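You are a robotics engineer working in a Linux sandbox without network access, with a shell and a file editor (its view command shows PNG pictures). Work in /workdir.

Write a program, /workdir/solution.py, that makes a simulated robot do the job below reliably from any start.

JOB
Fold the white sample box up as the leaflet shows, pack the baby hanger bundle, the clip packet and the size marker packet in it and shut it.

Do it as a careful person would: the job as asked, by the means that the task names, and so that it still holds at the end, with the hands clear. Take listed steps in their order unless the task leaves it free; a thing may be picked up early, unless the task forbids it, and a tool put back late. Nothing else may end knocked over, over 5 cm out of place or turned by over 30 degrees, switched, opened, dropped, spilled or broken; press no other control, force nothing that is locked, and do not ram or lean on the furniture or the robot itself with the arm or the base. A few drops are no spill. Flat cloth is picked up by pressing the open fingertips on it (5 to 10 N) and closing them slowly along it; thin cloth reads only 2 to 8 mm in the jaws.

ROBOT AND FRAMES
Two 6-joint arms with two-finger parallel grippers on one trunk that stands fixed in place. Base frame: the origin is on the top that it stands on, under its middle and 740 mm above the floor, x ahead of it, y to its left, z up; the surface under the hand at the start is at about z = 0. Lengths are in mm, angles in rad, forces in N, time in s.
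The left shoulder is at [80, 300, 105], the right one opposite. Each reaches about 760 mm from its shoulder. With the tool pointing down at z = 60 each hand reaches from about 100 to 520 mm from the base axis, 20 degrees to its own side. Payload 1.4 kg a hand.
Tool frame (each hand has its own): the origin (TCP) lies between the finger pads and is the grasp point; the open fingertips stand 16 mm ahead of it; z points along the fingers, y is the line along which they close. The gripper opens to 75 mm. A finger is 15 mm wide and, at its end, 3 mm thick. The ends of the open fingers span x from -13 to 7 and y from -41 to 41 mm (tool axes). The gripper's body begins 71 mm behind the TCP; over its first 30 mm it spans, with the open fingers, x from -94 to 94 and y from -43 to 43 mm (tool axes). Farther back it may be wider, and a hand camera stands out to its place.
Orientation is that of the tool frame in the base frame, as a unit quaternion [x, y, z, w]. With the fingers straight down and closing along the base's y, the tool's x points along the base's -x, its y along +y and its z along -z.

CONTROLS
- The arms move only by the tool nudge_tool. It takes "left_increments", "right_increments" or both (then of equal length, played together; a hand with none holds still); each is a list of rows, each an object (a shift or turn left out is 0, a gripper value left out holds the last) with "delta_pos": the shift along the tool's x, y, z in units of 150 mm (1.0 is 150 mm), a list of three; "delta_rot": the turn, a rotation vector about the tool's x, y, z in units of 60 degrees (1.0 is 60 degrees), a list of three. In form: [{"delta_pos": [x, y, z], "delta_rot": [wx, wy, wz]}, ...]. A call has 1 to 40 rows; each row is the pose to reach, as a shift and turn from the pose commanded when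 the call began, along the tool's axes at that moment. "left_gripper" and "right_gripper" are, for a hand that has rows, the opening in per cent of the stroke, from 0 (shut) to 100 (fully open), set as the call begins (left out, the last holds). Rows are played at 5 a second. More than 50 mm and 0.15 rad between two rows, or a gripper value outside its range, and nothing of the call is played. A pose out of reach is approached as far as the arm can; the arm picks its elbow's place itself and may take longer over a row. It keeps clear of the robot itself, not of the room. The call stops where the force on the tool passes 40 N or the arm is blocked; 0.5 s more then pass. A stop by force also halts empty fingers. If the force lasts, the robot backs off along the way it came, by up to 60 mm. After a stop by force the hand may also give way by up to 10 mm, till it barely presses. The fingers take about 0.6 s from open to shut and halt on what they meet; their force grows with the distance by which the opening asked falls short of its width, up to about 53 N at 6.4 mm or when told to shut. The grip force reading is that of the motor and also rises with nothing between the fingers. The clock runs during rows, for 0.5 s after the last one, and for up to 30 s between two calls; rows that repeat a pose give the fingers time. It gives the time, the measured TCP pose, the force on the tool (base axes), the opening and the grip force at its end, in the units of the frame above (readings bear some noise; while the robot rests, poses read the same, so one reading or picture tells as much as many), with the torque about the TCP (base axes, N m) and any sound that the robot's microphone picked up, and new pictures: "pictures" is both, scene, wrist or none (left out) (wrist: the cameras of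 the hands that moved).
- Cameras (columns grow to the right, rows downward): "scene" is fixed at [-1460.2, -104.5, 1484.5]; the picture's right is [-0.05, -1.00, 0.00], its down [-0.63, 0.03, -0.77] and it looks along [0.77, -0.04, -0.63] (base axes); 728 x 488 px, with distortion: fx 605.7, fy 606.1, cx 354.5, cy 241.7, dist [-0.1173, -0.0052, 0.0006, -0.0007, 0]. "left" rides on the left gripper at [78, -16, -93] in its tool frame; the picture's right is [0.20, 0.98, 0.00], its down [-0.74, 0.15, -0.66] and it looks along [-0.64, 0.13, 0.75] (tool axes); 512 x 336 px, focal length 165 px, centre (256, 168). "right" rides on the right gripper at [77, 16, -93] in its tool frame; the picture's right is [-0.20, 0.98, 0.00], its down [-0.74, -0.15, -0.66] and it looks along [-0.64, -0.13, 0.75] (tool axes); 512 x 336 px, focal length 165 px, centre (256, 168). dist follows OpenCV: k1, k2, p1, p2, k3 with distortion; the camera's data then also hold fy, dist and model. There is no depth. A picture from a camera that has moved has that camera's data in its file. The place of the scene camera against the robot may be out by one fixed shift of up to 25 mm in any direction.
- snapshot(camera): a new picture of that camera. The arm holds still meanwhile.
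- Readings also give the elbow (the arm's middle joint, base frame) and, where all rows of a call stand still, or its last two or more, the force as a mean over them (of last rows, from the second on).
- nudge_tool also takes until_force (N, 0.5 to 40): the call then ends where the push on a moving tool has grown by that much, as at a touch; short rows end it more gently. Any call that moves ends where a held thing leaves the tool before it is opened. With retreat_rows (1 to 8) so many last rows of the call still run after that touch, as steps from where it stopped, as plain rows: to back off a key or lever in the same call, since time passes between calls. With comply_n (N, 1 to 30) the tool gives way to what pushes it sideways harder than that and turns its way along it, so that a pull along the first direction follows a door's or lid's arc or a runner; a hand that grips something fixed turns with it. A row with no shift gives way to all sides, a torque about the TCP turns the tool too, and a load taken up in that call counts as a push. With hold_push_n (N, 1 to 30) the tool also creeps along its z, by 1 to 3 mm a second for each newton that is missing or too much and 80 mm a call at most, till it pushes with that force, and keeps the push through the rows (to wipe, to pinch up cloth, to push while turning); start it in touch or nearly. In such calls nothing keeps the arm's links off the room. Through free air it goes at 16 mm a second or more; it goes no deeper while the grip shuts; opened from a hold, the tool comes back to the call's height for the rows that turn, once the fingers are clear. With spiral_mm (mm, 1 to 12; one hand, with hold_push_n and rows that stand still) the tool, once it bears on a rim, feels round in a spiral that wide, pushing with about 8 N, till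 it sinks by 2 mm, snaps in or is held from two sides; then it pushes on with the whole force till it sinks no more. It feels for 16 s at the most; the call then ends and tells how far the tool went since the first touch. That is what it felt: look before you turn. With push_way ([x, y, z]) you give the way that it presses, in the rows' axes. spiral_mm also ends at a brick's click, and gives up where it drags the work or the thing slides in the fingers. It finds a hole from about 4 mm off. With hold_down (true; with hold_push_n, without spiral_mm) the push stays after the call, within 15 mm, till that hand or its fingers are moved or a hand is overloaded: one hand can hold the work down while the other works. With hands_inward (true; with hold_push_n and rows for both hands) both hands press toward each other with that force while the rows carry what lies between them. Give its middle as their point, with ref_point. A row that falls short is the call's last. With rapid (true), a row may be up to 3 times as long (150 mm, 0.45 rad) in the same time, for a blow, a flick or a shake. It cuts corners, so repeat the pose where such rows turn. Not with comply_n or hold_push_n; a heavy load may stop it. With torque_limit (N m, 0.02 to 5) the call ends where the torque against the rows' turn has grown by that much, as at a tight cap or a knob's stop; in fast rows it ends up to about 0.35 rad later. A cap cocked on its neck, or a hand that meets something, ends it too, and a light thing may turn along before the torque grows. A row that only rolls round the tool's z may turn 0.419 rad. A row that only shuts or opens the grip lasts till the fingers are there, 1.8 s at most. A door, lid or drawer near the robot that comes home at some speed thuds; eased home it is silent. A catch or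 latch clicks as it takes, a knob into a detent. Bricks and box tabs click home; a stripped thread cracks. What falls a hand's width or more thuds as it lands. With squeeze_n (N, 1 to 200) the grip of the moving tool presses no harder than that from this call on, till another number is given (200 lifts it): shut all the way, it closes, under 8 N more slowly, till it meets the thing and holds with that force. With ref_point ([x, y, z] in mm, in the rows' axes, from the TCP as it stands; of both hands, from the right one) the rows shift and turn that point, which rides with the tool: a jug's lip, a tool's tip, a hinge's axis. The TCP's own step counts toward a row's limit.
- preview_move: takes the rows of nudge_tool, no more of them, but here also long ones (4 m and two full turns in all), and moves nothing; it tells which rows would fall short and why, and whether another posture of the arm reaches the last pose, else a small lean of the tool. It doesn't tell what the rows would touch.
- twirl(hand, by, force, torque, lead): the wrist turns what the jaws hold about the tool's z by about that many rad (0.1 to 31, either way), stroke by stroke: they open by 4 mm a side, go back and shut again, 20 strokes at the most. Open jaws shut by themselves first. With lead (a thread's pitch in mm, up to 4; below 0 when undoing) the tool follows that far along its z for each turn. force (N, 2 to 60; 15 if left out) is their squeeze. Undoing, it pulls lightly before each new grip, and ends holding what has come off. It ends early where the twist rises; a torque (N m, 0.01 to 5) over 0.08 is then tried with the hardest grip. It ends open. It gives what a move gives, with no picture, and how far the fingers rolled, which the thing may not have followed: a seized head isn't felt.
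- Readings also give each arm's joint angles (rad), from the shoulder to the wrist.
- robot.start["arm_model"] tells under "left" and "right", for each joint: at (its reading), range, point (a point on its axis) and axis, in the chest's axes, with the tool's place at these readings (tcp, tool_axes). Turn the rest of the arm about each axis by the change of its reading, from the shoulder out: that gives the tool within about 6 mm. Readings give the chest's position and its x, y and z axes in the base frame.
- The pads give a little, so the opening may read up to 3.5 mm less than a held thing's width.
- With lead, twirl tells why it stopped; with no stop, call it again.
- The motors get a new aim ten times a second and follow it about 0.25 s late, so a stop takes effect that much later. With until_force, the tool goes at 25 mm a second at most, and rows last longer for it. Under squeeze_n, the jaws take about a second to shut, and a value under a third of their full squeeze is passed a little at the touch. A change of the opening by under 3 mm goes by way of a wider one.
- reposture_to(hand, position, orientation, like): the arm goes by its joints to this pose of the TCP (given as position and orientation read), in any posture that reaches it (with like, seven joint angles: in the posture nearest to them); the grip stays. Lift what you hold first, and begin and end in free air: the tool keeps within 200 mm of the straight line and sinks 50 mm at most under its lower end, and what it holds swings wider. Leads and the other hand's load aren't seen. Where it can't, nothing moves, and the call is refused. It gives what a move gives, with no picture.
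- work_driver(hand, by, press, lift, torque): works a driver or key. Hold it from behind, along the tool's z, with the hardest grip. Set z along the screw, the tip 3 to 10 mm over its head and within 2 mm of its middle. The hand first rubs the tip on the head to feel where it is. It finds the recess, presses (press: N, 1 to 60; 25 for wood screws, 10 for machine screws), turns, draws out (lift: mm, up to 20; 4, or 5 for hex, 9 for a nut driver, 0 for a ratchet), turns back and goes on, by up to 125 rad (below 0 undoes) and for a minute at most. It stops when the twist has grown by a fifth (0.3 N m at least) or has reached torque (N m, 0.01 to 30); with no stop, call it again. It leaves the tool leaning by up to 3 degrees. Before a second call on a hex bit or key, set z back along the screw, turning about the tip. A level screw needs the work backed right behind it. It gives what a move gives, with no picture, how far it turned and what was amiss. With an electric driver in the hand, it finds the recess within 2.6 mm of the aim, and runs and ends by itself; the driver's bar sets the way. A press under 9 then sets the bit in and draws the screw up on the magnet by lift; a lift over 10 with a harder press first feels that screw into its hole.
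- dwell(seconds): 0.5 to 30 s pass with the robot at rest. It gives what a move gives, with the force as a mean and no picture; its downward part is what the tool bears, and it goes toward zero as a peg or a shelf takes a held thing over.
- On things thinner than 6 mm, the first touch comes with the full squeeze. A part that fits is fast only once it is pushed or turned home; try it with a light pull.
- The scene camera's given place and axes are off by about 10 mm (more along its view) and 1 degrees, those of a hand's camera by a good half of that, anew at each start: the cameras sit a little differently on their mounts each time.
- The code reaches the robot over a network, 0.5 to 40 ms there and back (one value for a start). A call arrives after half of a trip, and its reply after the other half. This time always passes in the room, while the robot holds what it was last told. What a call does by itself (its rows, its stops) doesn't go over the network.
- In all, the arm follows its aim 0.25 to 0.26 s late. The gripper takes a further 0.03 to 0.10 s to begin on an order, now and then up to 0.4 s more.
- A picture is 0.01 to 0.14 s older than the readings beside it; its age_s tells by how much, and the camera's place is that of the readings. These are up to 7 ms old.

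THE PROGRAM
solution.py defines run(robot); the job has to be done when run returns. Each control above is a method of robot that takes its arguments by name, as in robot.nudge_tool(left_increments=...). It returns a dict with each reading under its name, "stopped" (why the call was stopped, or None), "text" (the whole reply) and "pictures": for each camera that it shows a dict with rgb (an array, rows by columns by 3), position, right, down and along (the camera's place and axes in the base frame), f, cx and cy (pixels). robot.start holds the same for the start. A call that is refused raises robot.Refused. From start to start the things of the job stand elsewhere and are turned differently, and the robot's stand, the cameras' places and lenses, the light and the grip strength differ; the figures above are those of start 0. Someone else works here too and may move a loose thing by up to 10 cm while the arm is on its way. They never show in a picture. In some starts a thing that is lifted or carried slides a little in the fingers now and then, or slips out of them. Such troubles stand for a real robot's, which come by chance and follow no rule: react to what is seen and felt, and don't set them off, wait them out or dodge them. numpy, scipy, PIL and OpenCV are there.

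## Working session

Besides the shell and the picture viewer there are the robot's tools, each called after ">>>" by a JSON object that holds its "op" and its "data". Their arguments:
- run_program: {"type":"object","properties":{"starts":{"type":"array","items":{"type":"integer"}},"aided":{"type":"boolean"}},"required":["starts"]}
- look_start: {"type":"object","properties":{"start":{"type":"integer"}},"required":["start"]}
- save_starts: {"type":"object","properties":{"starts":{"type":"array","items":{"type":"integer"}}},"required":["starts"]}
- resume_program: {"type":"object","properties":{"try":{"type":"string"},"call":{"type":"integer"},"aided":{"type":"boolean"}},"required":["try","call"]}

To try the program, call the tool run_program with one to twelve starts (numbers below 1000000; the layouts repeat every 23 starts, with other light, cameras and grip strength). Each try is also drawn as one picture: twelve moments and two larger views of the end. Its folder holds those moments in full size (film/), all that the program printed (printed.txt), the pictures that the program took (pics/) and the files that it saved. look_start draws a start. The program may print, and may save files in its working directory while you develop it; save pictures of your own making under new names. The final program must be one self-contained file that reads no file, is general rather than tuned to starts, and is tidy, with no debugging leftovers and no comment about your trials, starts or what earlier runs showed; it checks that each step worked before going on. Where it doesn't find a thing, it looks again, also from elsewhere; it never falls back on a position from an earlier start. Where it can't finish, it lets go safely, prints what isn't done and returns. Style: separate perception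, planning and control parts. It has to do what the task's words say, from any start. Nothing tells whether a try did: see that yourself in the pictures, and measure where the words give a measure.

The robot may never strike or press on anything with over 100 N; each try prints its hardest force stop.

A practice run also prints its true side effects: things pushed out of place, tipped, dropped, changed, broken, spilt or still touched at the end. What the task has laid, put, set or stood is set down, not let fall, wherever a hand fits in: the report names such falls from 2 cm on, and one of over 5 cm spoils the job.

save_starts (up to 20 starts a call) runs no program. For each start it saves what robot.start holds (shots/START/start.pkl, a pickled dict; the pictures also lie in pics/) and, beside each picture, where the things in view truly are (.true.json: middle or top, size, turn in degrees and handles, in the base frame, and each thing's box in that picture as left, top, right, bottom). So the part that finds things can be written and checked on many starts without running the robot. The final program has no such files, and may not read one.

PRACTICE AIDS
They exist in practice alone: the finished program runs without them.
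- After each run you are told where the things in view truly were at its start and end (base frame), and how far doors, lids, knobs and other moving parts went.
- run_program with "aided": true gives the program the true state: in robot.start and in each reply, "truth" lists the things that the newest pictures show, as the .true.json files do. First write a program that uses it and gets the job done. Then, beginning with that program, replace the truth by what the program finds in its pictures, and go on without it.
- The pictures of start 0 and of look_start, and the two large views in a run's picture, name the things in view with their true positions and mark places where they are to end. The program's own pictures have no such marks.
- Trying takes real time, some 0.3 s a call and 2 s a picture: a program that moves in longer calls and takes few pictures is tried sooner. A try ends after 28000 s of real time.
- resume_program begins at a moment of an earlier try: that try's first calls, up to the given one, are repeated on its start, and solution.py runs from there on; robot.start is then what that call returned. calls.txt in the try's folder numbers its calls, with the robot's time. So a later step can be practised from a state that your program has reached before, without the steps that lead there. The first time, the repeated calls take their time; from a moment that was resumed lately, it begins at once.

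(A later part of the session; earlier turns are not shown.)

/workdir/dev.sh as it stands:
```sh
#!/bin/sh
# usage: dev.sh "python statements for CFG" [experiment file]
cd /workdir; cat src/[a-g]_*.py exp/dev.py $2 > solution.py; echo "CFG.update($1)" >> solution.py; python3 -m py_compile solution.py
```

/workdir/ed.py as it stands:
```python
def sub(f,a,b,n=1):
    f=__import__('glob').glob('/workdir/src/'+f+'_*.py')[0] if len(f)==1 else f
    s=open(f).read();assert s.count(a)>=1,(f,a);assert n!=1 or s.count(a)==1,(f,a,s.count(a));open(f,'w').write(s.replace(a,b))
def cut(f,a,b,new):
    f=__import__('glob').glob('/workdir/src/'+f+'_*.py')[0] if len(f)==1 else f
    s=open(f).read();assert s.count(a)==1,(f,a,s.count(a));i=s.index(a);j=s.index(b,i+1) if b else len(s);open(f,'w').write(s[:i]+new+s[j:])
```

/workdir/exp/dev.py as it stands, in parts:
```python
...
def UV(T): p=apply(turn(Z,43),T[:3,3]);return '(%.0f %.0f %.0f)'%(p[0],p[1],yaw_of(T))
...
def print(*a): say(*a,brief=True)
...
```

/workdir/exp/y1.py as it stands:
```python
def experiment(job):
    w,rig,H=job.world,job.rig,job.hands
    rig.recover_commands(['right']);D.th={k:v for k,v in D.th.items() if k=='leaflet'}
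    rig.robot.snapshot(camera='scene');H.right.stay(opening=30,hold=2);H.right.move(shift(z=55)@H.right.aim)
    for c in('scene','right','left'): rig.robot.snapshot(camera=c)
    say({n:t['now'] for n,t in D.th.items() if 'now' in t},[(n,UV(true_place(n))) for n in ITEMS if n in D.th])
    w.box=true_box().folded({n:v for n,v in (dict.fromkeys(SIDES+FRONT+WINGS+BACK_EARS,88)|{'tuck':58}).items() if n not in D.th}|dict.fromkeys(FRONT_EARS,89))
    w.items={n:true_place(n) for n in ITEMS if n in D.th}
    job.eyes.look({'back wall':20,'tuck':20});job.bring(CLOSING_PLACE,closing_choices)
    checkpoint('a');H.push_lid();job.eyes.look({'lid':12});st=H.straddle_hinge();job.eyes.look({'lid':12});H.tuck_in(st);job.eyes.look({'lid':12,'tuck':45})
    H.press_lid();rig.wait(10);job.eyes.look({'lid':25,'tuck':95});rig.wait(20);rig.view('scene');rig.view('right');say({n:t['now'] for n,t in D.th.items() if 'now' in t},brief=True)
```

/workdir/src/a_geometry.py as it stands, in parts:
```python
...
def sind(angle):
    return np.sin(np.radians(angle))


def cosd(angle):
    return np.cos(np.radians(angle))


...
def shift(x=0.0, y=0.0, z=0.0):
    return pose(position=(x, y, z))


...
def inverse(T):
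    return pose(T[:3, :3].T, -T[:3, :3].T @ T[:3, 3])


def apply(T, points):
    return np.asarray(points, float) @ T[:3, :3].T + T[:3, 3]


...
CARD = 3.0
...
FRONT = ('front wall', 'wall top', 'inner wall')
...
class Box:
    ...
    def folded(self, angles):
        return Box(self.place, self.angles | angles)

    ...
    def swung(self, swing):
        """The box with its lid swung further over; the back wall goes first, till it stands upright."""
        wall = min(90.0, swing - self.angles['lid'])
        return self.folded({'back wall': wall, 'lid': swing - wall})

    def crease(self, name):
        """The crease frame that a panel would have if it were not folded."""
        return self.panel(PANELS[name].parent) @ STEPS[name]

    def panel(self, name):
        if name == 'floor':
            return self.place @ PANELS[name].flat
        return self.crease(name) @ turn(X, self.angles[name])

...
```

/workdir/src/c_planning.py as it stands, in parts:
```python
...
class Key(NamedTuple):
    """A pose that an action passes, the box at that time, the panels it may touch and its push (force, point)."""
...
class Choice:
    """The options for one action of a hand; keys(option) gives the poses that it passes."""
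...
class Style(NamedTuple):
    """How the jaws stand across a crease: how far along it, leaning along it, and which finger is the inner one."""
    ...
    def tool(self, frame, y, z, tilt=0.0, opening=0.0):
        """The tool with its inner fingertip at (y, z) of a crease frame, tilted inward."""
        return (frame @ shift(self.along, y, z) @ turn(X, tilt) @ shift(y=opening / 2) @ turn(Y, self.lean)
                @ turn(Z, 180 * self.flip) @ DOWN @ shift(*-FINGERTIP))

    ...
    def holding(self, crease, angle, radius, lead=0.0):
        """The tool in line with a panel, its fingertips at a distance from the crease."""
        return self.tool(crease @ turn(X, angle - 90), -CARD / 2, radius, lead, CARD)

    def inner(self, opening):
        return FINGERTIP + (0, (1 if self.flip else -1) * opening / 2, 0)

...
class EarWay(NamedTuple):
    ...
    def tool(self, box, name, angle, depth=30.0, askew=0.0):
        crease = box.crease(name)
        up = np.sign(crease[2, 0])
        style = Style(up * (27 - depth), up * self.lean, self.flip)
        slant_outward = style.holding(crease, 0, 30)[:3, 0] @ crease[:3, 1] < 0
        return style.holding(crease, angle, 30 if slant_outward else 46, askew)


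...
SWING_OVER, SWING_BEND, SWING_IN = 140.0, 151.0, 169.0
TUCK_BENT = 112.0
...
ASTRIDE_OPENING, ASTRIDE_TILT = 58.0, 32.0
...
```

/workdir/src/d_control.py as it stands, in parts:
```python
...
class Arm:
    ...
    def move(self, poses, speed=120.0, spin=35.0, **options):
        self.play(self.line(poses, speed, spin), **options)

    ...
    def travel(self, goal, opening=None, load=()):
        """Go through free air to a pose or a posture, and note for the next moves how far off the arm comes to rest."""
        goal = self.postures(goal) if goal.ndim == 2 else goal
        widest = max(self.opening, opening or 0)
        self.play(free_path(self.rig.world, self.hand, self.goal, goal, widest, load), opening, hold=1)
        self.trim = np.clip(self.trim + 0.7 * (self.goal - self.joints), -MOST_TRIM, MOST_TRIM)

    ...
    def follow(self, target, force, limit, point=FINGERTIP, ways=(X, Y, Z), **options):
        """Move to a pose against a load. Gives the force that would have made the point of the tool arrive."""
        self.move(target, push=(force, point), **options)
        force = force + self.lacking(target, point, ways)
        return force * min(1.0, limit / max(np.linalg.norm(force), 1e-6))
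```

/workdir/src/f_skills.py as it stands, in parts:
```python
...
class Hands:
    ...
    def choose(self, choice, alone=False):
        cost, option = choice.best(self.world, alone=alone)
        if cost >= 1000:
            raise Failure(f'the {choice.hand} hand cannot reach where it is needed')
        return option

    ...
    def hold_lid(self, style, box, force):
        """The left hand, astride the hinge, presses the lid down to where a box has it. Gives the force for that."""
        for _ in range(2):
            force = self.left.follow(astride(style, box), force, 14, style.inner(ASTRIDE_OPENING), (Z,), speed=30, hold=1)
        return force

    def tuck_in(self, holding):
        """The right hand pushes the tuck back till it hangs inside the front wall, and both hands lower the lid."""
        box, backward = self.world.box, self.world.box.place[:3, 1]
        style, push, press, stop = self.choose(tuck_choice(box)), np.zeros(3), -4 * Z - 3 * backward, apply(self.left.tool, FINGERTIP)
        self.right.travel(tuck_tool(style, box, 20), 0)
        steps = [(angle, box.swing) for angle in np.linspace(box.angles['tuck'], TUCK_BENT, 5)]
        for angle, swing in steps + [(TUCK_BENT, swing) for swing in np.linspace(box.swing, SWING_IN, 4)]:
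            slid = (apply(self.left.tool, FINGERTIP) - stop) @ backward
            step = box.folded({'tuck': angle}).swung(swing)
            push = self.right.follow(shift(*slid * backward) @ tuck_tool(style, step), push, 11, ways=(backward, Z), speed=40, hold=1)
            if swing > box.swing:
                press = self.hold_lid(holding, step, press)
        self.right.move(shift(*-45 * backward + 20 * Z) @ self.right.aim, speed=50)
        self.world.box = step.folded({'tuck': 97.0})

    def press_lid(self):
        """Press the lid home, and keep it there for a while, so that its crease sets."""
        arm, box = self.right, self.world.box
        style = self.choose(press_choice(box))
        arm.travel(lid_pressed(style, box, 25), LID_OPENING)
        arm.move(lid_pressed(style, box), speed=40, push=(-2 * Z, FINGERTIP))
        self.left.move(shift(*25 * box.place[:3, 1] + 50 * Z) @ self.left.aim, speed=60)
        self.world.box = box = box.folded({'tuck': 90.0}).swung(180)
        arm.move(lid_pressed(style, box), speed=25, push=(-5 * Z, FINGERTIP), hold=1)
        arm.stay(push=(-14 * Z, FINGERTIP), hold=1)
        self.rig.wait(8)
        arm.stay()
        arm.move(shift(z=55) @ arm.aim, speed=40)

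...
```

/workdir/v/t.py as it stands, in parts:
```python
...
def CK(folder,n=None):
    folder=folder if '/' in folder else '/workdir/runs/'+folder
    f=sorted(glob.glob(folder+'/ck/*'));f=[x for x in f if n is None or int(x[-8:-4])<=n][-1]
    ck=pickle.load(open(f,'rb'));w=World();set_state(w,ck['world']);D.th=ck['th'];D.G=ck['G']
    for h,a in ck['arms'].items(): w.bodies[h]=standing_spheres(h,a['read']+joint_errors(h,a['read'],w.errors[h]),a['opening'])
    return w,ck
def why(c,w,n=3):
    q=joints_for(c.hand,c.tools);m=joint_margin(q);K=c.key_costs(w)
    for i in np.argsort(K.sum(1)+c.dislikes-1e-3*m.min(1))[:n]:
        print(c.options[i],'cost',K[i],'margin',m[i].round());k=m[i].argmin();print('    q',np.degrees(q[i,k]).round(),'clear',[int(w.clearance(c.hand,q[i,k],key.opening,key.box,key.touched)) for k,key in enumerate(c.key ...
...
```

```bash
cd /workdir; sed -n 420,840p src/c_planning.py
```

```text
        """The tool in line with a panel, its fingertips at a distance from the crease."""
        return self.tool(crease @ turn(X, angle - 90), -CARD / 2, radius, lead, CARD)

    def inner(self, opening):
        return FINGERTIP + (0, (1 if self.flip else -1) * opening / 2, 0)

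    def pressing(self, force, opening):
        return -force * Z, self.inner(opening)

    def dislike(self):
        return 0.01 * abs(self.lean) + 0.002 * abs(self.along)


def styles(name, leans=LEANS):
    return [Style(*each) for each in itertools.product(GRIP_PLACES[name], leans, (0, 1))]


def reaching(hand, point, pitch, roll=0.0):
    """The tool with its fingertips at a point, pitched outward from the arm's base."""
    bearing = np.degrees(np.arctan2(*(point - ARM_BASE[hand])[1::-1]))
    return shift(*point) @ turn(Z, bearing) @ turn(Y, -pitch) @ turn(Z, roll) @ DOWN @ shift(*-FINGERTIP)


def unrolled(box, name):
    """The box as it is once a fingertip presses by a panel's crease: the narrow wall top then lies flat."""
    if name != 'inner wall':
        return box
    return box.folded({'wall top': 0.0, name: box.angles['wall top'] + box.angles[name]})


def stroke_choice(box, name):
    """One fingertip presses beside the crease, the other takes the panel's edge, and the hand rolls inward."""
    crease, length = box.crease(name), PANELS[name].length
    touched = FRONT if name in FRONT else (name,)
    return Choice('right', styles(name, (-10, 0, 10) if name in FRONT else LEANS), lambda style: [
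        Key(style.stroking(crease, -3, 70), 70, box, touched, style.pressing(PRESS, 70)),
        *[Key(style.stroking(crease, tilt, length, 0), length, box, touched, style.pressing(PRESS, length)) for tilt in (30, 60)],
        Key(style.holding(crease, 90, length + 15), 50, box, touched)], Style.dislike)


SIDE_OVER, SIDE_GRIP = 147.0, 30.0


def side_choice(box, name):
    crease = box.crease(name)
    return Choice('right', styles(name), lambda style: [
        Key(style.holding(crease, 72, 80), 44, box, (name,)), Key(style.holding(crease, 72, SIDE_GRIP), 44, box, (name,)),
        Key(style.holding(crease, SIDE_OVER, SIDE_GRIP, 4), 3, box.folded({name: SIDE_OVER}), (name,))], Style.dislike)


WING_OVER, WING_GRIP, WING_TILT = 162.0, 34.0, 46.0
WING_OPENING = (WING_GRIP * sind(WING_OVER) - 1.5 * cosd(WING_OVER) - 1.5) / sind(WING_TILT) - 3


def wing_pressed(style, crease):
    """The inner fingertip stands on the lid, and the outer one holds the wing nearly flat above it."""
    y, z = apply(turn(X, WING_OVER), (0, WING_GRIP, -1.5))[1:]
    return style.tool(crease, y - WING_OPENING * cosd(WING_TILT), z - WING_OPENING * sind(WING_TILT), WING_TILT, WING_OPENING)


def wing_choice(box, name):
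    crease = box.crease(name)
    return Choice('right', styles(name), lambda style: [
        Key(style.holding(crease, 72, 72), 44, box, (name,)), Key(style.holding(crease, 72, WING_GRIP), 44, box, (name,)),
        Key(wing_pressed(style, crease), WING_OPENING, box, (name,))], Style.dislike)


EAR_OVER = 150.0


class EarWay(NamedTuple):
    """The hand takes an ear from above, askew if the wrist needs that, and turns it as far as end."""
    lean: float
    flip: int
    askew: float
    end: float

    def tool(self, box, name, angle, depth=30.0, askew=0.0):
        crease = box.crease(name)
        up = np.sign(crease[2, 0])
        style = Style(up * (27 - depth), up * self.lean, self.flip)
        slant_outward = style.holding(crease, 0, 30)[:3, 0] @ crease[:3, 1] < 0
        return style.holding(crease, angle, 30 if slant_outward else 46, askew)


def ear_rest(most):
    return 0.63 * most - 10


def ear_choice(box, name):
    now, touched = box.angles[name], (name, PANELS[name].parent)
    ends = [end for end in (EAR_OVER, 125, 110, 95, 80) if ear_rest(end) > now + 10 or end == EAR_OVER]
    ways = [EarWay(*each) for each in itertools.product((60, 75, 90, 105, 120), (0, 1), (0, 12, 24), ends)]
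    return Choice('right', ways, lambda way: [
        Key(way.tool(box, name, now, -12, way.askew), 50, box, touched),
        Key(way.tool(box, name, now, 30, way.askew), 50, box, touched),
        Key(way.tool(box, name, (now + way.askew + way.end) / 2), 3, box, touched),
        Key(way.tool(box, name, way.end + 2), 3, box, touched),
        Key(way.tool(box, name, max(ear_rest(way.end), now + way.askew), -12), 20, box, touched)],
        lambda way: 0.02 * (abs(way.lean - 90) + way.askew + EAR_OVER - way.end) + 0.5 * (way.end < EAR_OVER))


def ears_choices(box, names):
    """An ear may take two grips, so both where it starts and where it is half folded must be in reach."""
    return [ear_choice(each, name) for name in names for each in (box, box.folded({name: 40.0}))]


PIN_SPOTS, PIN_FORCE = [(50, 240), (0, 240), (80, 280), (30, 300), (50, 350)], 24.0


def pin_choice(box):
    """The left hand presses on the flat lid, so that the box stays where it is."""
    def keys(option):
        tool = reaching('left', apply(box.place, (*option[0], CARD)), option[1])
        return [Key(shift(z=30) @ tool, 0, box), Key(tool, 0, box, (), (-PIN_FORCE * Z, FINGERTIP))]
    return Choice('left', itertools.product(PIN_SPOTS, (0, 15, 25, 35)), keys,
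                  lambda option: 0.005 * option[1] + 0.1 * PIN_SPOTS.index(option[0]))


def behind_inner_wall(box):
    """Where the inner fingertip is, from the front wall's crease, when the outer one just clears the inner wall."""
    edge = apply(inverse(box.crease('front wall')) @ box.panel('inner wall'), (0, PANELS['inner wall'].length, 0))
    return max(25.0, edge[1] + 12 - STROKE)


def break_choice(box):
    """As a stroke, for the front wall: the outer finger takes it behind the upright inner wall."""
    crease = box.crease('front wall')
    return Choice('right', styles('front wall', (-10, 0, 10)), lambda style: [
        Key(style.tool(crease, behind_inner_wall(box), 70, 0, 75), 75, box, FRONT),
        *[Key(style.stroking(crease, tilt, width), width, box, FRONT, style.pressing(PRESS + 1, width))
          for tilt, width in ((0, 75), (25, 68), (42, 68))]],
        Style.dislike)


def holding_front(style, box, front, total, radius=24.0):
    """The tool on the inner wall, with the front wall at one angle and the inner wall's slope at another."""
    crease = box.folded({'front wall': front}).crease('inner wall')
    return style.holding(crease, total - front - box.angles['wall top'], radius)


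def front_raising(box):
    return np.linspace((box.angles['front wall'], max(95.0, sum(box.angles[name] for name in FRONT))), (90, 142), 6)


def front_choice(box):
    steps = front_raising(box)
    return Choice('right', styles('front wall', (-10, 0, 10)), lambda style: [
        Key(holding_front(style, box, *steps[0], 62), 55, box, FRONT),
        *[Key(holding_front(style, box, *step), 3, box, FRONT) for step in steps[::2]],
        Key(holding_front(style, box, *steps[-1]), 3, box, FRONT),
        Key(holding_front(style, box, 48, 112, 62), 24, box, FRONT)], Style.dislike)


ROLL_OPENING = 50.0


def rolling_tools(style, box):
    """The inner fingertip pushes the inner wall over; the first pose is just short of it."""
    crease, angles = box.crease('front wall'), np.array([box.angles[name] for name in FRONT])
    steps = [(*angles, 17, 0, 18)]
    steps += [(front, angles[1] + k / 2, min(angles[2] + 4 * k, 78), 17 + k, -k, 1.5)
              for k, front in enumerate(np.linspace(angles[0], 90, 6)[1:], 1)]
    steps += [(90, 12, 78, 25, -5, 1.5), (90, 13, 93, 28, -5, 1.5), (90, 15, 105, 31, -5, 1.5)]
    tools = []
    for *state, along, tilt, off in steps:
        point = apply(inverse(crease) @ box.folded(dict(zip(FRONT, state))).panel('inner wall'), (0, along, -off))
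        tools.append(style.tool(crease, point[1] + 3 * max(0.0, sind(sum(state))), point[2], tilt, ROLL_OPENING))
    return tools


def straddling(style, box, opening, height, palm=0.0):
    """The outer finger against the front wall; with palm = 1 the hand leans so that its body meets the wall's top."""
    side = -1 if style.flip else 1
    leaned = Style(-side * 35 * palm, style.lean + palm * (side * 24 - style.lean), style.flip)
    return leaned.tool(box.crease('front wall'), 1.5 - opening, height, 0, opening)


def roll_choice(box):
    return Choice('right', [Style(0, lean, flip) for lean in (-10, 0, 10) for flip in (0, 1)], lambda style: [
        *[Key(tool, ROLL_OPENING, box, FRONT) for tool in rolling_tools(style, box)[::4]],
        Key(straddling(style, box, 10, 27), 10, box, FRONT),
        Key(straddling(style, box, 10, 18, 1), 10, box, FRONT + FRONT_EARS + SIDES, (-32 * Z, PALM))], Style.dislike)


def sides_choices(box):
    upright = box.folded(dict.fromkeys(SIDES, 86.0))
    return ([stroke_choice(box, name) for name in SIDES if box.angles[name] < 45]
            + [side_choice(upright, name) for name in SIDES])


def front_choices(box):
    """The actions that make the front of the box, each with the box as it will be by then."""
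    creased = box.folded({'inner wall': 60.0, 'wall top': 8.0})
    eared = creased.folded(dict.fromkeys(FRONT_EARS, 84.0))
    return [stroke_choice(box, 'inner wall'), *ears_choices(creased, FRONT_EARS), break_choice(eared),
            front_choice(eared.folded({'front wall': 20.0})), roll_choice(eared.folded({'front wall': 47.0}))]


def wall_tool(style, box, name, radius=34.0):
    if name == 'front wall':
        return style.tool(box.crease(name), -8.3, radius, 0, 10)
    return style.holding(box.crease(name), max(box.angles[name], 72.0), radius)


def wall_choice(box, name, later):
    """The hand takes a wall and follows it through later states of the box."""
    touched = FRONT + FRONT_EARS if name == 'front wall' else (name,)
    return Choice('right', styles(name, (-45, *LEANS, 45)), lambda style: [
        Key(wall_tool(style, box, name, 78), 36, box, touched),
        *[Key(wall_tool(style, each, name, radius), 24, each, touched) for each in [box] + later for radius in (34, 70)]],
        Style.dislike)


def plan_carry(world, box, route):
    """The wall, the style and the part of a route through which one grip can slide the box."""
    plans = []
    for name in SIDES:
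        if box.angles[name] > 45:
            choice = wall_choice(box, name, [box.moved(place) for place in route])
            costs = np.maximum.accumulate(choice.key_costs(world), 1)[:, 4::2] + choice.dislikes[:, None]
            costs += 3.0 * np.arange(len(route))[::-1] ** 0.5
            option, last = np.unravel_index(costs.argmin(), costs.shape)
            plans.append((costs.min(), name, choice.options[option], route[:last + 1]))
    if not plans or min(plans)[0] >= 1000:
        raise Failure('no wall of the box can be gripped')
    return min(plans)[1:]


# ======================================================================================
# Planning: shutting the lid
# ======================================================================================

# How far the lid swings when it is first raised, where it then rests, and how far it has swung when the right hand
# takes it over from the left, while the tuck is bent, and when the tuck is inside.
SWING_RAISED, SWING_REST = 86.0, 30.0
SWING_OVER, SWING_BEND, SWING_IN = 140.0, 151.0, 169.0
TUCK_BENT = 112.0


class LidWay(NamedTuple):
    """The left fingertips on the tuck's outer face, pointing forward over the box and downward."""
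    along: float
    yaw: float
    roll: float
    pitches: tuple

    def tool(self, box, swing):
        point = apply(box.swung(swing).panel('tuck'), (self.along, 18, -CARD / 2))
        pitch = np.interp(swing, (SWING_REST, SWING_OVER), self.pitches)
        return (pose(box.place[:3, :3], point) @ turn(Z, self.yaw) @ turn(X, pitch - 90) @ turn(Z, self.roll - 90)
                @ DOWN @ shift(*-FINGERTIP))

    def start(self, box):
        """Just behind the tuck."""
        return shift(*30 * box.place[:3, 1] + 30 * sind(box.swing) * Z) @ self.tool(box, box.swing)


def lid_choice(box, last):
    ways = itertools.product((70, 80), (15, 0, -15), (-100, -70, 70, 100), itertools.product((15, 30, 45), (30, 40, 50)))
    return Choice('left', [LidWay(*each) for each in ways], lambda way: [
        Key(way.start(box), 0, box),
        *[Key(way.tool(box, swing), 0, box.swung(swing), ('lid', 'tuck')) for swing in np.linspace(box.swing, last, 5)]],
        lambda way: 0.01 * abs(way.yaw))


def floor_press_choice(box):
    """The right hand presses on the floor while the lid is first raised."""
    def keys(option):
        tool = reaching('right', apply(box.place, (*option[0], CARD)), *option[1:])
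        return [Key(shift(z=80) @ tool, 0, box), Key(tool, 0, box.swung(SWING_RAISED), (), (-PRESS * Z, FINGERTIP))]
    return Choice('right', itertools.product(itertools.product((-40, 0), (-20, -40)), (-10, 0, 15), (0, 60, -60)), keys)


def raising_choices(box):
    return [floor_press_choice(box), lid_choice(box, SWING_RAISED)]


def stop_tool(style, box, off=0.0):
    """The shut fingers stand before the front wall as a stop, and lean away from the lid's path."""
    return style.tool(box.crease('front wall'), 5 + off, 22 + off, -32)


def stop_choice(box):
    over = box.swung(SWING_OVER)
    return Choice('right', [Style(*each) for each in itertools.product((-40, -60), LEANS, (0, 1))], lambda style: [
        Key(stop_tool(style, box, off), 0, over, FRONT + FRONT_EARS) for off in (0, 35)], Style.dislike)


def lid_touch(box, slant, off=0.0):
    """The right fingertips on the lid, near its front edge."""
    return reaching('right', apply(box.panel('lid'), (-50, PANELS['lid'].length - 28, -CARD / 2 - off)), *slant)


def takeover_choice(box):
    over, lower = box.swung(SWING_OVER), box.swung(SWING_BEND)
    return Choice('right', itertools.product((10, 20, 30, 45), (0, 40, -40, 80, -80)), lambda slant: [
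        Key(lid_touch(each, slant, off), 0, each) for each, off in ((over, 30), (over, 0), (lower, 0), (lower, 40))],
        lambda slant: 0.005 * (slant[0] + abs(slant[1])))


ASTRIDE_OPENING, ASTRIDE_TILT = 58.0, 32.0


def astride(style, box):
    """One left fingertip stands behind the back wall as a stop, and the other holds the lid down."""
    ahead = ASTRIDE_OPENING * cosd(ASTRIDE_TILT) - CARD / 2
    height = PANELS['back wall'].length + (ahead * sind(box.swing) + CARD / 2) / -cosd(box.swing)
    return style.tool(box.crease('back wall'), -ahead, height, -ASTRIDE_TILT, ASTRIDE_OPENING)


def astride_choice(box):
    bend, inside = box.swung(SWING_BEND), box.swung(SWING_IN)
    return Choice('left', [Style(10, lean, flip) for lean in LEANS for flip in (0, 1)], lambda style: [
        Key(shift(*20 * box.place[:3, 1] + 25 * Z) @ astride(style, bend), ASTRIDE_OPENING, bend),
        Key(astride(style, inside), ASTRIDE_OPENING, inside, ('lid', 'back wall') + BACK_EARS,
            (-10 * Z, style.inner(ASTRIDE_OPENING)))], Style.dislike)


def tuck_tool(style, box, off=0.0):
    """The shut fingers at the edge of the tuck, from outside, but no lower than the top of the front wall."""
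    frame, slope = box.crease('front wall'), box.swing + box.angles['tuck'] - 180
    along = np.interp(box.angles['tuck'], (70, 105), (50, 40))
    y, z = apply(inverse(frame) @ box.panel('tuck'), (0, along, -CARD / 2 - off))[1:]
    return style.tool(frame, y + 3, max(z, 66.0), np.interp(slope, (40, 100), (-5, -28)))


def tuck_choice(box):
    open_, bent = box.swung(SWING_BEND), box.folded({'tuck': TUCK_BENT})
    steps = [(open_, 20), (open_, 0), (bent.swung(SWING_BEND), 0), (bent.swung(SWING_IN), 0)]
    return Choice('right', [Style(*each) for each in itertools.product((0, -20), (-10, 0, 10, 18), (0, 1))], lambda style: [
        Key(tuck_tool(style, each, off), 0, each, ('tuck',) + FRONT) for each, off in steps], Style.dislike)


LID_OPENING = 37.0


def lid_pressed(style, box, off=0.0):
    """One fingertip on the lid, and the other above the top of the front wall."""
    frame = box.crease('front wall')
    y, z = apply(inverse(frame) @ box.panel('lid'), (0, PANELS['lid'].length - 30, -CARD / 2))[1:]
    return style.tool(frame, y, z + off, 3 + max(0.0, 180 - box.swing), LID_OPENING)


def press_choice(box):
    inside, shut = (box.folded({'tuck': 90.0}).swung(swing) for swing in (SWING_IN, 180))
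    return Choice('right', [Style(*each) for each in itertools.product((0, 30), LEANS, (0, 1))], lambda style: [
        Key(lid_pressed(style, inside, 25), LID_OPENING, inside),
        Key(lid_pressed(style, shut), LID_OPENING, shut, (), (-14 * Z, FINGERTIP))], Style.dislike)


def closing_choices(box):
    return [stop_choice(box), lid_choice(box, SWING_OVER), takeover_choice(box), astride_choice(box),
            tuck_choice(box), press_choice(box)]


# ======================================================================================
# Planning: the things to pack
# ======================================================================================

PACKED = {'baby hanger bundle': [flat_pose(0, 21, 0)],
          'clip packet': [flat_pose(56, -27, yaw) for yaw in (90, -90)],
          'size marker packet': [flat_pose(-56, -27, yaw) for yaw in (90, -90)]}
HOVER = 80.0


def item_tool(style, name, place, height=2.5):
    return style.tool(place @ shift(y=ITEMS[name].grip_y), 0, height)


def item_opening(name):
    return min(STROKE, ITEMS[name].width + 28)


def transfer_choice(world, hand, name, start, targets, dislikes=None):
    """The hand takes a thing at one place and sets it down at one of the targets, with the same grip."""
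    dislikes = np.zeros(len(targets)) if dislikes is None else dislikes
    grips = [Style(0, lean, flip) for lean in (-38, -25, -12, 0, 12, 25) for flip in (0, 1)]
    grips = [style._replace(lean=-style.lean) if style.flip else style for style in grips]
    width = ITEMS[name].width
    return Choice(hand, itertools.product(grips, range(len(targets))), lambda option: [
        Key(item_tool(option[0], name, place, height), opening, world.box)
        for place, opening in ((start, item_opening(name)), (targets[option[1]], width + 10))
        for height in (HOVER, 2.5)], lambda option: option[0].dislike() + dislikes[option[1]])


def parking_places(world, sights, name, boxes, centre):
    """A spot for a thing, in several turns: on bare table, in the right hand's reach, and clear of the other
    things and of the given boxes, each with its margin."""
    radius = np.linalg.norm(outline_points(ITEMS[name].shape)[:, :2], axis=1).max()
    disc = np.array([(r * cosd(a), r * sind(a), 1.0) for r in (radius / 2, radius) for a in range(0, 360, 30)])
    middles = centre[:3, 3] + np.array([(x, y, 0) for x in range(-240, 241, 15) for y in range(-240, 241, 15)])
    points = middles[:, None] + disc
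    room = np.min([world.ground_room(points, [name]) - 25, leaflet_distance(points, world.leaflet).min(1) - 50]
                  + [sphere_distance(points, base_spheres(hand)).min(1) - 80 for hand in HANDS]
                  + [box_distance(points, box).min(1) - margin for box, margin in boxes], 0)
    costs = (np.linalg.norm(middles - centre[:3, 3], axis=1) / 100 + np.maximum(0, 15 - room) / 5
             + np.maximum(0, np.linalg.norm((middles - ARM_BASE['right'])[:, :2], axis=1) - 430) / 20
             + 4 * (1 - table_share(sights, points * (1, 1, 0))))
    return [flat_pose(*middles[costs.argmin(), :2], yaw) for yaw in range(0, 360, 30)]


def drag_choice(world, hand, name):
    """The shut fingers press on a thing that is too far to be gripped and draw it nearer."""
    start, points = world.items[name], world.item_points(name)
    top = apply(start, (0, ITEMS[name].grip_y, ITEM_HEIGHT))
    inward = unit((ARM_BASE[hand] - top) * (1, 1, 0))
    ways = [length * apply(turn(Z, angle), inward) for length in (40, 80, 120, 160, 200) for angle in (0, 20, -20, 40, -40)]

    def dislike(option):
        swept = points + np.linspace(0.3, 1, 5)[:, None, None] * option[0]
        room = min(world.ground_room(swept, [name]).min(), box_distance(swept, world.box).min())
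        left = np.linalg.norm((top + option[0] - ARM_BASE[hand])[:2])
        return 1000 * (room < 10) + max(0.0, 50 - room) / 15 + max(0.0, left - 470) / 25 + 0.01 * (option[1] + abs(option[2]))

    return Choice(hand, itertools.product(ways, (15, 30, 42, 55, 65), (0, 80, -80)), lambda option: [
        Key(reaching(hand, top + step, *option[1:]), 0, world.box) for step in (45 * Z, 0 * Z, option[0])], dislike)
```

```bash
cd /workdir
cat exp/dev.py; cat ed.py; cat lg.sh; cat v/h.py; pkill -f load.txt; ls runs | tail -5
```

```text
# ---------------- development wrapper ----------------
import pickle,os,sys,time,traceback,glob
np.set_printoptions(suppress=True,precision=1,linewidth=220)
CFG=dict(first=0,last=99,resume=None)
def I(v): return '['+' '.join(str(int(round(x))) for x in v)+']'
def NM(t): return t['name'].replace('white sample box','').replace('lid flap','tuck').strip() or 'box'
def AB(n): return ''.join(w[0] for w in n.split())
def UV(T): p=apply(turn(Z,43),T[:3,3]);return '(%.0f %.0f %.0f)'%(p[0],p[1],yaw_of(T))
class D: G=np.eye(4);n=0;th={};clock=0;log=[];shown={};job=None;brief=[];lines=open('full.txt','w')
def say(*a,brief=False):
    t=' '.join(map(str,a));D.lines.write(f'{D.n} {t}\n');D.lines.flush()
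    if brief: D.brief.append(f'{D.n} {t}'[:200])
_print=print
def print(*a): say(*a,brief=True)
class Proxy:
    def __init__(s,r): s.r=r;s.start=r.start;s.Refused=r.Refused;s.note(r.start)
    def note(s,r):
        if r.get('truth'): D.th=D.th|{NM(t):t for t in r['truth']}
        D.clock=r.get('clock',D.clock)
    def __getattr__(s,k):
        def f(**a):
            r=getattr(s.r,k)(**a);D.n+=1;s.note(r)
            for l in r['text'].split('\n'):
                if 'heard' in l or 'short by' in l: say('  !!',l[:170],brief='click' not in l)
            return r
        return f
def true_box():
    b=D.th.get('box')
    return b and Box(D.G@flat_pose(*b['centre'][:2],b['yaw']),{n:t['now'] for n,t in D.th.items() if 'now' in t and n in PANELS})
def true_place(n): t=D.th.get(n);return t and D.G@flat_pose(*t['centre'][:2],t['yaw'])
def tell(tag,a):
    tb=true_box() or a.rig.world.box
    if not tb: return
    Bi=inverse(tb.place);R=Bi[:3,:3];T=a.tool
    ch={n:v for n,v in tb.angles.items() if abs(v-D.shown.get(n,0))>1.0};D.shown.update(ch)
    bs=UV(tb.place)+(f" t{D.th['box']['tilt']}" if D.th.get('box',{}).get('tilt') else '')
    say(f"  {a.hand[0]}:{tag} tip{I(apply(Bi@T,FINGERTIP))} e{I(R@(T[:3,3]-a.aim[:3,3]))}{gap(T,a.aim)[1]:.0f}d F{I(R@a.force)} g{a.opening:.1f}",bs if bs!=D.shown.get('bs') else '',*[f'{AB(n)}={v:.0f}' for n,v in ch.items()]);D.shown['bs']=bs
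def patch(cls,name):
    def deco(f):
        old=getattr(cls,name);setattr(cls,name,lambda *a,**k:f(old,*a,**k))
    return deco
@patch(Rig,'send')
def _(old,s,rows,**o):
    fr=[f for f in traceback.extract_stack() if f.name not in('<lambda>','_','play','move','stay','follow','send','nudge','persist')][-1]
    try: old(s,rows,**o)
    finally:
        for h in rows: tell(f'{fr.name}:{fr.lineno}',s.arms[h])
@patch(Rig,'view')
def _(old,s,camera):
    v=old(s,camera);v.n=D.n;w=s.world
    rec=dict(n=D.n,camera=camera,picture=D.pic|{'rgb':cv2.imencode('.png',v.rgb)[1]},screens=v.screens,joints=v.joints,opening=s.arms[camera].opening if v.hand else 0,th=D.th)
    os.makedirs('views',exist_ok=True);pickle.dump(rec,open(f'views/{D.n:04d}.pkl','wb'));return v
@patch(View,'__init__')
def _(old,s,picture,*a,**k): D.pic=dict(picture);old(s,picture,*a,**k)
def state(w): return dict(box=w.box and (w.box.place,w.box.angles),leaflet=w.leaflet,items=dict(w.items),errors=dict(w.errors))
def box_error(b):
    t=true_box()
    if not t: return '',False
    d=inverse(t.place)@b.place;e={n:b.angles[n]-t.angles[n] for n in CREASES}
    bad=np.hypot(*d[:2,3])>5 or abs(yaw_of(d))>2 or max(abs(v) for n,v in e.items() if n not in('wall top','inner wall'))>10 or abs(e['wall top']+e['inner wall'])>12
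    return 'err(%.1f %.1f %.1f) '%(d[0,3],d[1,3],yaw_of(d))+' '.join(f'{AB(n)}{t.angles[n]:.0f}{v:+.0f}' for n,v in e.items() if abs(v)>2.5),bad
@patch(Eyes,'read')
def _(old,s,views,spans):
    t=time.process_time();st=state(s.world);f=old(s,views,spans);D.fit=f
    D.log.append(dict(kind='read',views=[v.n for v in views],spans=spans,world=st,th=D.th));pickle.dump(D.log,open('log.pkl','wb'))
    say('   read',[v.n for v in views],'agree %.2f/%.0f'%(f.agreement(),f.weights.sum()),'doubt',*['%s%.1f'%(AB(n) if n!='yaw' else 'w',v) for n,v in f.doubt.items() if n in spans or n in('x','y','yaw')],box_error(f.box)[0],'cpu%.1f'%(time.process_time()-t));return f
@patch(Eyes,'look')
def _(old,s,*a,**k):
    old(s,*a,**k);txt,bad=box_error(s.world.box)
    if bad: say('BAD look',txt,brief=True)
@patch(Eyes,'glance')
def _(old,s,hand):
    D.log.append(dict(kind='glance',views=[D.n+2],spans={},world=state(s.world),th=D.th));old(s,hand)
def item_error(w,name):
    t=true_place(name)
    if t is None or name not in w.items: return ''
    d=inverse(t)@w.items[name];return 'err(%.1f %.1f %.1f)'%(d[0,3],d[1,3],wrap(2*yaw_of(d))/2 if ITEMS[name].solid else yaw_of(d))
@patch(Eyes,'check')
def _(old,s,hand,name):
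    D.log.append(dict(kind='check',views=[D.n+2],name=name,world=state(s.world),th=D.th));old(s,hand,name);say('   check',name,UV(s.world.items[name]),item_error(s.world,name))
@patch(Eyes,'spot')
def _(old,s,name,views,*a):
    D.log.append(dict(kind='spot',views=[v.n for v in views],name=name,world=state(s.world),th=D.th))
    r=old(s,name,views,*a);say('   spot',name,r,UV(s.world.items[name]) if r else '',item_error(s.world,name));return r
@patch(Eyes,'calibrate')
def _(old,s,hand):
    w=s.world;r=old(s,hand);say(' calibrated',hand,w.errors[hand],box_error(w.box)[0])
    if hand=='right' and true_box(): D.G=w.box.place@inverse(true_box().place)
_fl=find_leaflet
def find_leaflet(*a):
    r=_fl(*a);t=true_place('leaflet')
    if t is not None:
        say(' leaflet',UV(r),UV(t))
        if gap(r,t)[0]>25 or gap(r,t)[1]>6:
            say('BAD leaflet',UV(r),UV(t),brief=True)
    return r
@patch(Choice,'best')
def _(old,s,*a,**k):
    r=old(s,*a,**k)
    if len(a)==1: say('   choice %.1f'%r[0],r[1])
    return r
for _n in [n for n in vars(Hands) if n[0]!='_' and n not in('choose','approach','expect','pinch','take_panel','leave_panel','take_wall','leave_wall','hover','persist','lift_off','let_go','roll_up','level')]:
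    @patch(Hands,_n)
    def _(old,s,*a,**k):
        checkpoint(old.__name__);say(' >',old.__name__,*[x if isinstance(x,(str,int,float)) else UV(x) if getattr(x,'shape',0)==(4,4) else getattr(x,'hand','') for x in a]);return old(s,*a,**k)
def checkpoint(tag):
    j=D.job;os.makedirs('ck',exist_ok=True)
    pickle.dump(dict(n=D.n,step=D.step,tag=tag,world=state(j.world),th=D.th,clicks=j.rig.clicks,G=D.G,home=D.home,surveyed=[v.n for v in j.eyes.surveyed],arms={h:{k:v for k,v in vars(a).items() if k!='rig'} for h,a in j.rig.arms.items()}),open(f'ck/{D.n:04d}.pkl','wb'))
def load_view(folder,n):
    r=pickle.load(open(f'{folder}/views/{n:04d}.pkl','rb'));v=View(r['picture']|{'rgb':cv2.imdecode(r['picture']['rgb'],1)},r['screens'],r['camera'] if r['camera'] in HANDS else None,r['joints'],r['opening']);v.n=n;return v
def set_state(w,st): w.box=st['box'] and Box(*st['box']);w.leaflet=st['leaflet'];w.items=dict(st['items']);w.errors=dict(st['errors'])
def run(robot):
    t0=time.time();D.step=0;D.home=os.getcwd();ck=None
    resumed=robot.start['clock']>1
    if CFG['resume'] and resumed: ck=pickle.load(open('/workdir/runs/%s/ck/%04d.pkl'%CFG['resume'],'rb'));D.n=ck['n'];D.th=ck['th']
    job=D.job=Job(Rig(Proxy(robot),World()))
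    if ck:
        set_state(job.world,ck['world']);D.step=ck['step'];D.G=ck['G'];D.home=ck['home'];job.eyes.surveyed=[load_view(D.home,n) for n in ck['surveyed']]
        for h,a in job.rig.arms.items():
            for k in('goal','lead','give','command','trim'): setattr(a,k,ck['arms'][h][k])
        job.rig.wait(.5)
    try:
        if 'experiment' in globals() and resumed: experiment(job)
        else:
            if ck and job.world.box: job.eyes.look()
            for D.step,(what,step) in list(enumerate(job.steps()))[max(D.step,CFG['first']):(CFG.get('rlast',99) if resumed else CFG['last'])+1]:
                checkpoint('step');say('==',D.step,what,'t%.0f'%D.clock);step()
            D.step+=1
        checkpoint('end');say('END',brief=True)
    except Exception as e:
        say('FAIL step',D.step,repr(e),[(f.name,f.lineno) for f in traceback.extract_tb(e.__traceback__) if f.name not in('_','<lambda>')][1:],brief=True);say(traceback.format_exc())
    pickle.dump(D.log,open('log.pkl','wb'))
    import resource
    say('sim %.0f real %.0f cpu %.0f mem %.0f'%(D.clock,time.time()-t0,time.process_time(),resource.getrusage(0).ru_maxrss/1024),brief=True)
    _print('\n'.join(D.brief[-8:]))
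def sub(f,a,b,n=1):
    f=__import__('glob').glob('/workdir/src/'+f+'_*.py')[0] if len(f)==1 else f
    s=open(f).read();assert s.count(a)>=1,(f,a);assert n!=1 or s.count(a)==1,(f,a,s.count(a));open(f,'w').write(s.replace(a,b))
def cut(f,a,b,new):
    f=__import__('glob').glob('/workdir/src/'+f+'_*.py')[0] if len(f)==1 else f
    s=open(f).read();assert s.count(a)==1,(f,a,s.count(a));i=s.index(a);j=s.index(b,i+1) if b else len(s);open(f,'w').write(s[:i]+new+s[j:])
#!/bin/sh
# usage: lg.sh run from to
awk -v a=$2 -v b=$3 '$1>=a&&$1<=b' /workdir/runs/$1/full.txt | grep -v ' read \|travel\|back_off\|> pin' | sed 's/ (the readings.*//; s/; the commanded pose.*//; s/Style(along=/S(/; s/lean=//; s/flip=//' | cut -c1-${4:-140}
import os;os.chdir('/workdir/v');import sys;sys.path.insert(0,'/workdir/v');sys.path.insert(0,'/workdir')
from solution import *
import solution as S;print=S._print
def CK(folder,n=None):
    folder=folder if '/' in folder else '/workdir/runs/'+folder
    f=sorted(glob.glob(folder+'/ck/*'));f=[x for x in f if n is None or int(x[-8:-4])<=n][-1]
    ck=pickle.load(open(f,'rb'));w=World();set_state(w,ck['world']);D.th=ck['th'];D.G=ck['G']
    for h,a in ck['arms'].items(): w.bodies[h]=standing_spheres(h,a['read']+joint_errors(h,a['read'],w.errors[h]),a['opening'])
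    return w,ck
def why(c,w,n=3):
    q=joints_for(c.hand,c.tools);m=joint_margin(q);K=c.key_costs(w)
    for i in np.argsort(K.sum(1)+c.dislikes-1e-3*m.min(1))[:n]:
        print(c.options[i],'cost',K[i],'margin',m[i].round());k=m[i].argmin();print('    q',np.degrees(q[i,k]).round(),'clear',[int(w.clearance(c.hand,q[i,k],key.opening,key.box,key.touched)) for k,key in enumerate(c.keys) if m[i,k]>-80],'own',self_clearance(c.hand,q[i]).round())
def overlay(v,w,boxes,scale=2,names=None):
    im=cv2.resize(v.rgb[...,::-1].copy(),None,fx=scale,fy=scale,interpolation=cv2.INTER_CUBIC);C=v.camera(w.errors)
    for b,col in zip(boxes,((0,0,255),(0,255,0),(255,0,0))):
        e=Edges(v,C,b.frames(),w.leaflet)
        for p,o in zip(e.pixels,e.outline): cv2.circle(im,tuple(((p+.5)*scale).astype(int)),2 if o else 1,col,-1)
    cv2.putText(im,str(v.n),(5,20),0,.7,(0,255,255),2);return im
def sheet(ims,name='/workdir/v/o.png',cols=2):
    ims=ims+[np.zeros_like(ims[0])]*(-len(ims)%cols);cv2.imwrite(name,np.vstack([np.hstack(ims[i:i+cols]) for i in range(0,len(ims),cols)]))
062_start12
063_start12
064_start12
065_start12
066_start12
```

```bash
cd /workdir; cat > v/e.py <<'E'
from ed import *
cut('c','def tuck_tool(','LID_OPENING = 37','''TUCK_OPENING, TUCK_TOUCH = 50.0, 34.0


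def tuck_tool(style, box, off=0.0):
    """The pad of the outer finger on the tuck's outer face, and the inner finger just above the lid."""
    frame, tilt = box.crease('front wall'), np.interp(box.swing + box.angles['tuck'], (210, 255), (-12, -24))
    y, z = apply(inverse(frame) @ box.panel('tuck'), (0, TUCK_TOUCH, -CARD / 2 - off))[1:]
    return style.tool(frame, y - TUCK_OPENING * cosd(tilt), max(z, 65.0) - TUCK_OPENING * sind(tilt), tilt, TUCK_OPENING)


def tucking(box):
    """The states of the box while the tuck is pushed back, and then while the lid sinks with the tuck behind the wall."""
    swings = np.linspace(box.swing, SWING_BENT, 5)
    steps = [*zip(np.linspace(box.angles['tuck'], TUCK_BENT, 5), swings), (TUCK_BENT - 3, 162.0), (TUCK_BENT - 7, SWING_IN)]
    return [box.folded({'tuck': angle}).swung(swing) for angle, swing in steps]


def tuck_choice(box):
    steps = tucking(box.swung(SWING_BEND))
    return Choice('right', [Style(*each) for each in itertools.product((0, -20), (-20, -10, 0, 10, 20), (0, 1))], lambda style: [
        Key(tuck_tool(style, each, off), TUCK_OPENING, each, ('tuck', 'lid') + FRONT)
        for each, off in [(steps[0], 20)] + [(each, 0) for each in steps[::2]]], Style.dislike)


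''')
sub('c','SWING_OVER, SWING_BEND, SWING_IN = 140.0, 151.0, 169.0\nTUCK_BENT = 112.0','SWING_OVER, SWING_BEND, SWING_BENT, SWING_IN = 140.0, 151.0, 155.0, 168.0\nTUCK_BENT = 110.0')
sub('c','''    def pressing(self, force''','''    def outer(self, opening):
        return self.inner(-opening)

    def pressing(self, force''')
cut('f','    def tuck_in(','    def press_lid','''    def tuck_in(self, holding):
        """The right hand pushes the tuck back till it hangs inside the front wall, and both hands lower the lid."""
        box, backward = self.world.box, self.world.box.place[:3, 1]
        style, push, press = self.choose(tuck_choice(box)), np.zeros(3), -3 * Z - 3 * backward
        stop = apply(self.left.tool, holding.outer(ASTRIDE_OPENING))
        self.right.travel(tuck_tool(style, box, 20), TUCK_OPENING)
        for step in tucking(box):
            slid = (apply(self.left.tool, holding.outer(ASTRIDE_OPENING)) - stop) @ backward
            for _ in range(2):
                push = self.right.follow(shift(*slid * backward) @ tuck_tool(style, step), push, 12, style.outer(TUCK_OPENING),
                                         (backward, Z), speed=40, hold=1)
            if step.swing > SWING_BENT:
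                press = self.hold_lid(holding, step, press)
        self.right.move(shift(*-45 * backward + 25 * Z) @ self.right.aim, speed=50)
        self.world.box = step.folded({'tuck': 97.0})

''')
E
python3 v/e.py; ./dev.sh "last=11,resume=('058_start12',74)" exp/y1.py; cat v/h.py - > v/t.py <<'E'
w,ck=CK('066_start12');import glob
for f in sorted(glob.glob('/workdir/runs/066_start12/ck/*')): c=pickle.load(open(f,'rb'));print(c['n'],c['tag'],end='; ')
n=[pickle.load(open(f,'rb')) for f in sorted(glob.glob('/workdir/runs/066_start12/ck/*'))];n=[c['n'] for c in n if c['tag']=='tuck_in'][0]
w,ck=CK('066_start12',n);print(UV(w.box.place),w.box.swing,w.box.angles['tuck']);why(tuck_choice(w.box),w,4)
E
OPENBLAS_NUM_THREADS=1 python3 - < v/t.py; ./lg.sh 066_start12 150 400 150 | grep -A45 '> tuck_in'
```

```text
88 rest; 102 push_lid; 106 swing_lid; 124 straddle_hinge; 133 hold_lid; 143 tuck_in; 151 hold_lid; 154 hold_lid; 157 hold_lid; 168 press_lid; 190 end; (401 -20 30) 151.4688332717968 66.34659861378628
Style(along=-20, lean=20, flip=1) cost [0.3 0.  0.1 0.1 0. ] margin [ 8. 12. 11. 11. 17.]
    q [-19.   3.  93.  80.  24. -46.] clear [31, 31, 30, 30, 30] own [104.  99.  95.  90.  98.]
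Style(along=0, lean=20, flip=1) cost [0.4 0.1 0.2 0.2 0. ] margin [ 7. 11.  9.  9. 16.]
    q [-22.   1.  96.  81.  24. -50.] clear [32, 32, 32, 32, 32] own [101.  94.  90.  85.  92.]
Style(along=0, lean=20, flip=0) cost [0.5 0.6 0.4 0.4 0.3] margin [2. 1. 2. 3. 4.]
    q [-34. -10. 115.  78.  24. 117.] clear [37, 37, 36, 31, 24] own [75. 64. 59. 51. 55.]
Style(along=-20, lean=10, flip=1) cost [5.3 0.6 0.8 0.8 0.1] margin [ 1.  5.  4.  4. 11.]
    q [-15.  10.  85.  87.  17. -44.] clear [27, 27, 26, 26, 26] own [97. 95. 93. 89. 99.]
```

>>> {"op": "resume_program", "data": {"try": "052_start12", "call": 469, "aided": true}}

```text
start 12: the program ran to its end; ended at 1253 s after 125 calls; force stops 0; side effects: none; picture: runs/067_start12/film.png
truly, at the start (base frame, mm): white sample box middle [320.0, -315.0, 2.0], turned 53.0 degrees; baby hanger bundle middle [210.0, 102.0, 8.0], turned 49.0 degrees; white sample box inside top [319.0, -314.0, 3.0], turned 53.0 degrees; clip packet middle [310.0, 314.0, 9.0], turned -21.0 degrees; size marker packet middle [537.0, -549.0, 9.0], turned -139.0 degrees; white sample box right side middle [405.0, -203.0, 2.0], turned to 0.0 degrees (shut 90.0, open 0.0); white sample box front wall middle [417.0, -388.0, 2.0], turned to -0.0 degrees (shut 90.0, open 0.0); white sample box right front ear middle [499.0, -274.0, 2.0], turned to -0.0 degrees (shut 90.0, open 0.0); white sample box wall top middle [443.0, -408.0, 2.0], turned to -0.0 degrees (shut 90.0, open 0.0); white sample box inner wall middle [468.0, -427.0, 2.0], turned to -0.0 degrees (shut 90.0, open 0.0); white sample box back wall middle [224.0, -242.0, 2.0], turned to -0.0 degrees (shut 90.0, open 0.0); white sample box right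 back ear middle [311.0, -132.0, 2.0], turned to 0.0 degrees (shut 90.0, open 0.0); leaflet middle [572.0, -137.0, 133.0], turned -34.0 degrees; white sample box left side middle [236.0, -427.0, 2.0], turned to 0.0 degrees (shut 90.0, open 0.0); white sample box left front ear middle [330.0, -498.0, 2.0], turned to -0.0 degrees (shut 90.0, open 0.0); white sample box left back ear middle [142.0, -356.0, 2.0], turned to 0.0 degrees (shut 90.0, open 0.0)
truly, at the end (base frame, mm): white sample box middle [285.0, -296.0, 2.0], turned 30.0 degrees; baby hanger bundle middle [210.0, 102.0, 8.0], turned 49.0 degrees; clip packet middle [310.0, 314.0, 9.0], turned -21.0 degrees; size marker packet middle [559.0, -602.0, 9.0], turned -133.0 degrees; white sample box lid middle [281.0, -290.0, 58.0], turned to 93.3 degrees (shut 90.0, open 0.0); white sample box back wall middle [238.0, -216.0, 31.0], turned to 87.9 degrees (shut 90.0, open 0.0); white sample box wall top middle [329.0, -373.0, 60.0], turned to 83.8 degrees (shut 90.0, open 0.0); white sample box left lid wing middle [192.0, -346.0, 35.0], turned to 94.7 degrees (shut 90.0, open 0.0); white sample box lid flap middle [325.0, -366.0, 31.0], turned to 86.5 degrees (shut 90.0, open 0.0); white sample box left side middle [188.0, -352.0, 31.0], turned to 89.5 degrees (shut 90.0, open 0.0); white sample box inner wall middle [327.0, -370.0, 32.0], turned to 95.4 degrees (shut 90.0, open 0.0); white sample box left front ear middle [257.0, -414.0, 31.0], turned to 89.6 degrees (shut 90.0, open 0.0); white sample box right back ear middle [312.0, -179.0, 31.0], turned to 89.5 degrees (shut 90.0, open 0.0); white sample box front wall middle [330.0, -376.0, 31.0], turned to 89.5 degrees (shut 90.0, open 0.0); white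 sample box right lid wing middle [376.0, -240.0, 35.0], turned to 89.6 degrees (shut 90.0, open 0.0); white sample box right side middle [381.0, -241.0, 31.0], turned to 89.5 degrees (shut 90.0, open 0.0)
truly, parts that move: white sample box right side turns from 90 (shut) to 0 (open) degrees: 0 at the start, 0 to 89.5 on the way, 89.5 at the end; white sample box front wall turns from 90 (shut) to 0 (open) degrees: -0 at the start, -0 to 89.6 on the way, 89.5 at the end; white sample box right front ear turns from 90 (shut) to 0 (open) degrees: -0 at the start, -0 to -0 on the way, -0 at the end; white sample box wall top turns from 90 (shut) to 0 (open) degrees: -0 at the start, -0 to 85.4 on the way, 83.8 at the end; white sample box inner wall turns from 90 (shut) to 0 (open) degrees: -0 at the start, -0 to 95.4 on the way, 95.4 at the end; white sample box back wall turns from 90 (shut) to 0 (open) degrees: -0 at the start, -0 to 90.4 on the way, 87.9 at the end; white sample box right back ear turns from 90 (shut) to 0 (open) degrees: 0 at the start, 0 to 90 on the way, 89.5 at the end; white sample box left side turns from 90 (shut) to 0 (open) degrees: 0 at the start, 0 to 89.5 on the way, 89.5 at the end
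105 BAD look err(-0.9 1.4 0.0) rlw90+5 rfe0+89
127 BAD look err(-0.8 0.3 0.4) rlw90+5 rfe0+89 rbe90-5
146 BAD look err(-0.8 1.2 0.3) l59+3 t58+6 lbe90-5 rlw90+5 rfe0+89 rbe90-5
177 BAD look err(-0.7 3.4 -0.0) fw90-4 bw87+3 l82-4 t93+3 lbe89-4 rlw90+5 rfe0+89 rbe89-5
194 BAD look err(-4.6 -0.4 -0.0) l93-7 t86-11 ls90+4 lbe90-4 rlw90+5 rfe0+89 rbe90-5
199 {'inner wall': 95.4, 'front wall': 89.5, 'wall top': 83.8, 'right side': 89.5, 'left side': 89.5, 'right back ear': 89.5, 'left back ear': 89.6, 'back wall': 87.9, 'lid': 93.3, 'right lid wing': 8
199 END
199 sim 1253 real 289 cpu 25 mem 249
```

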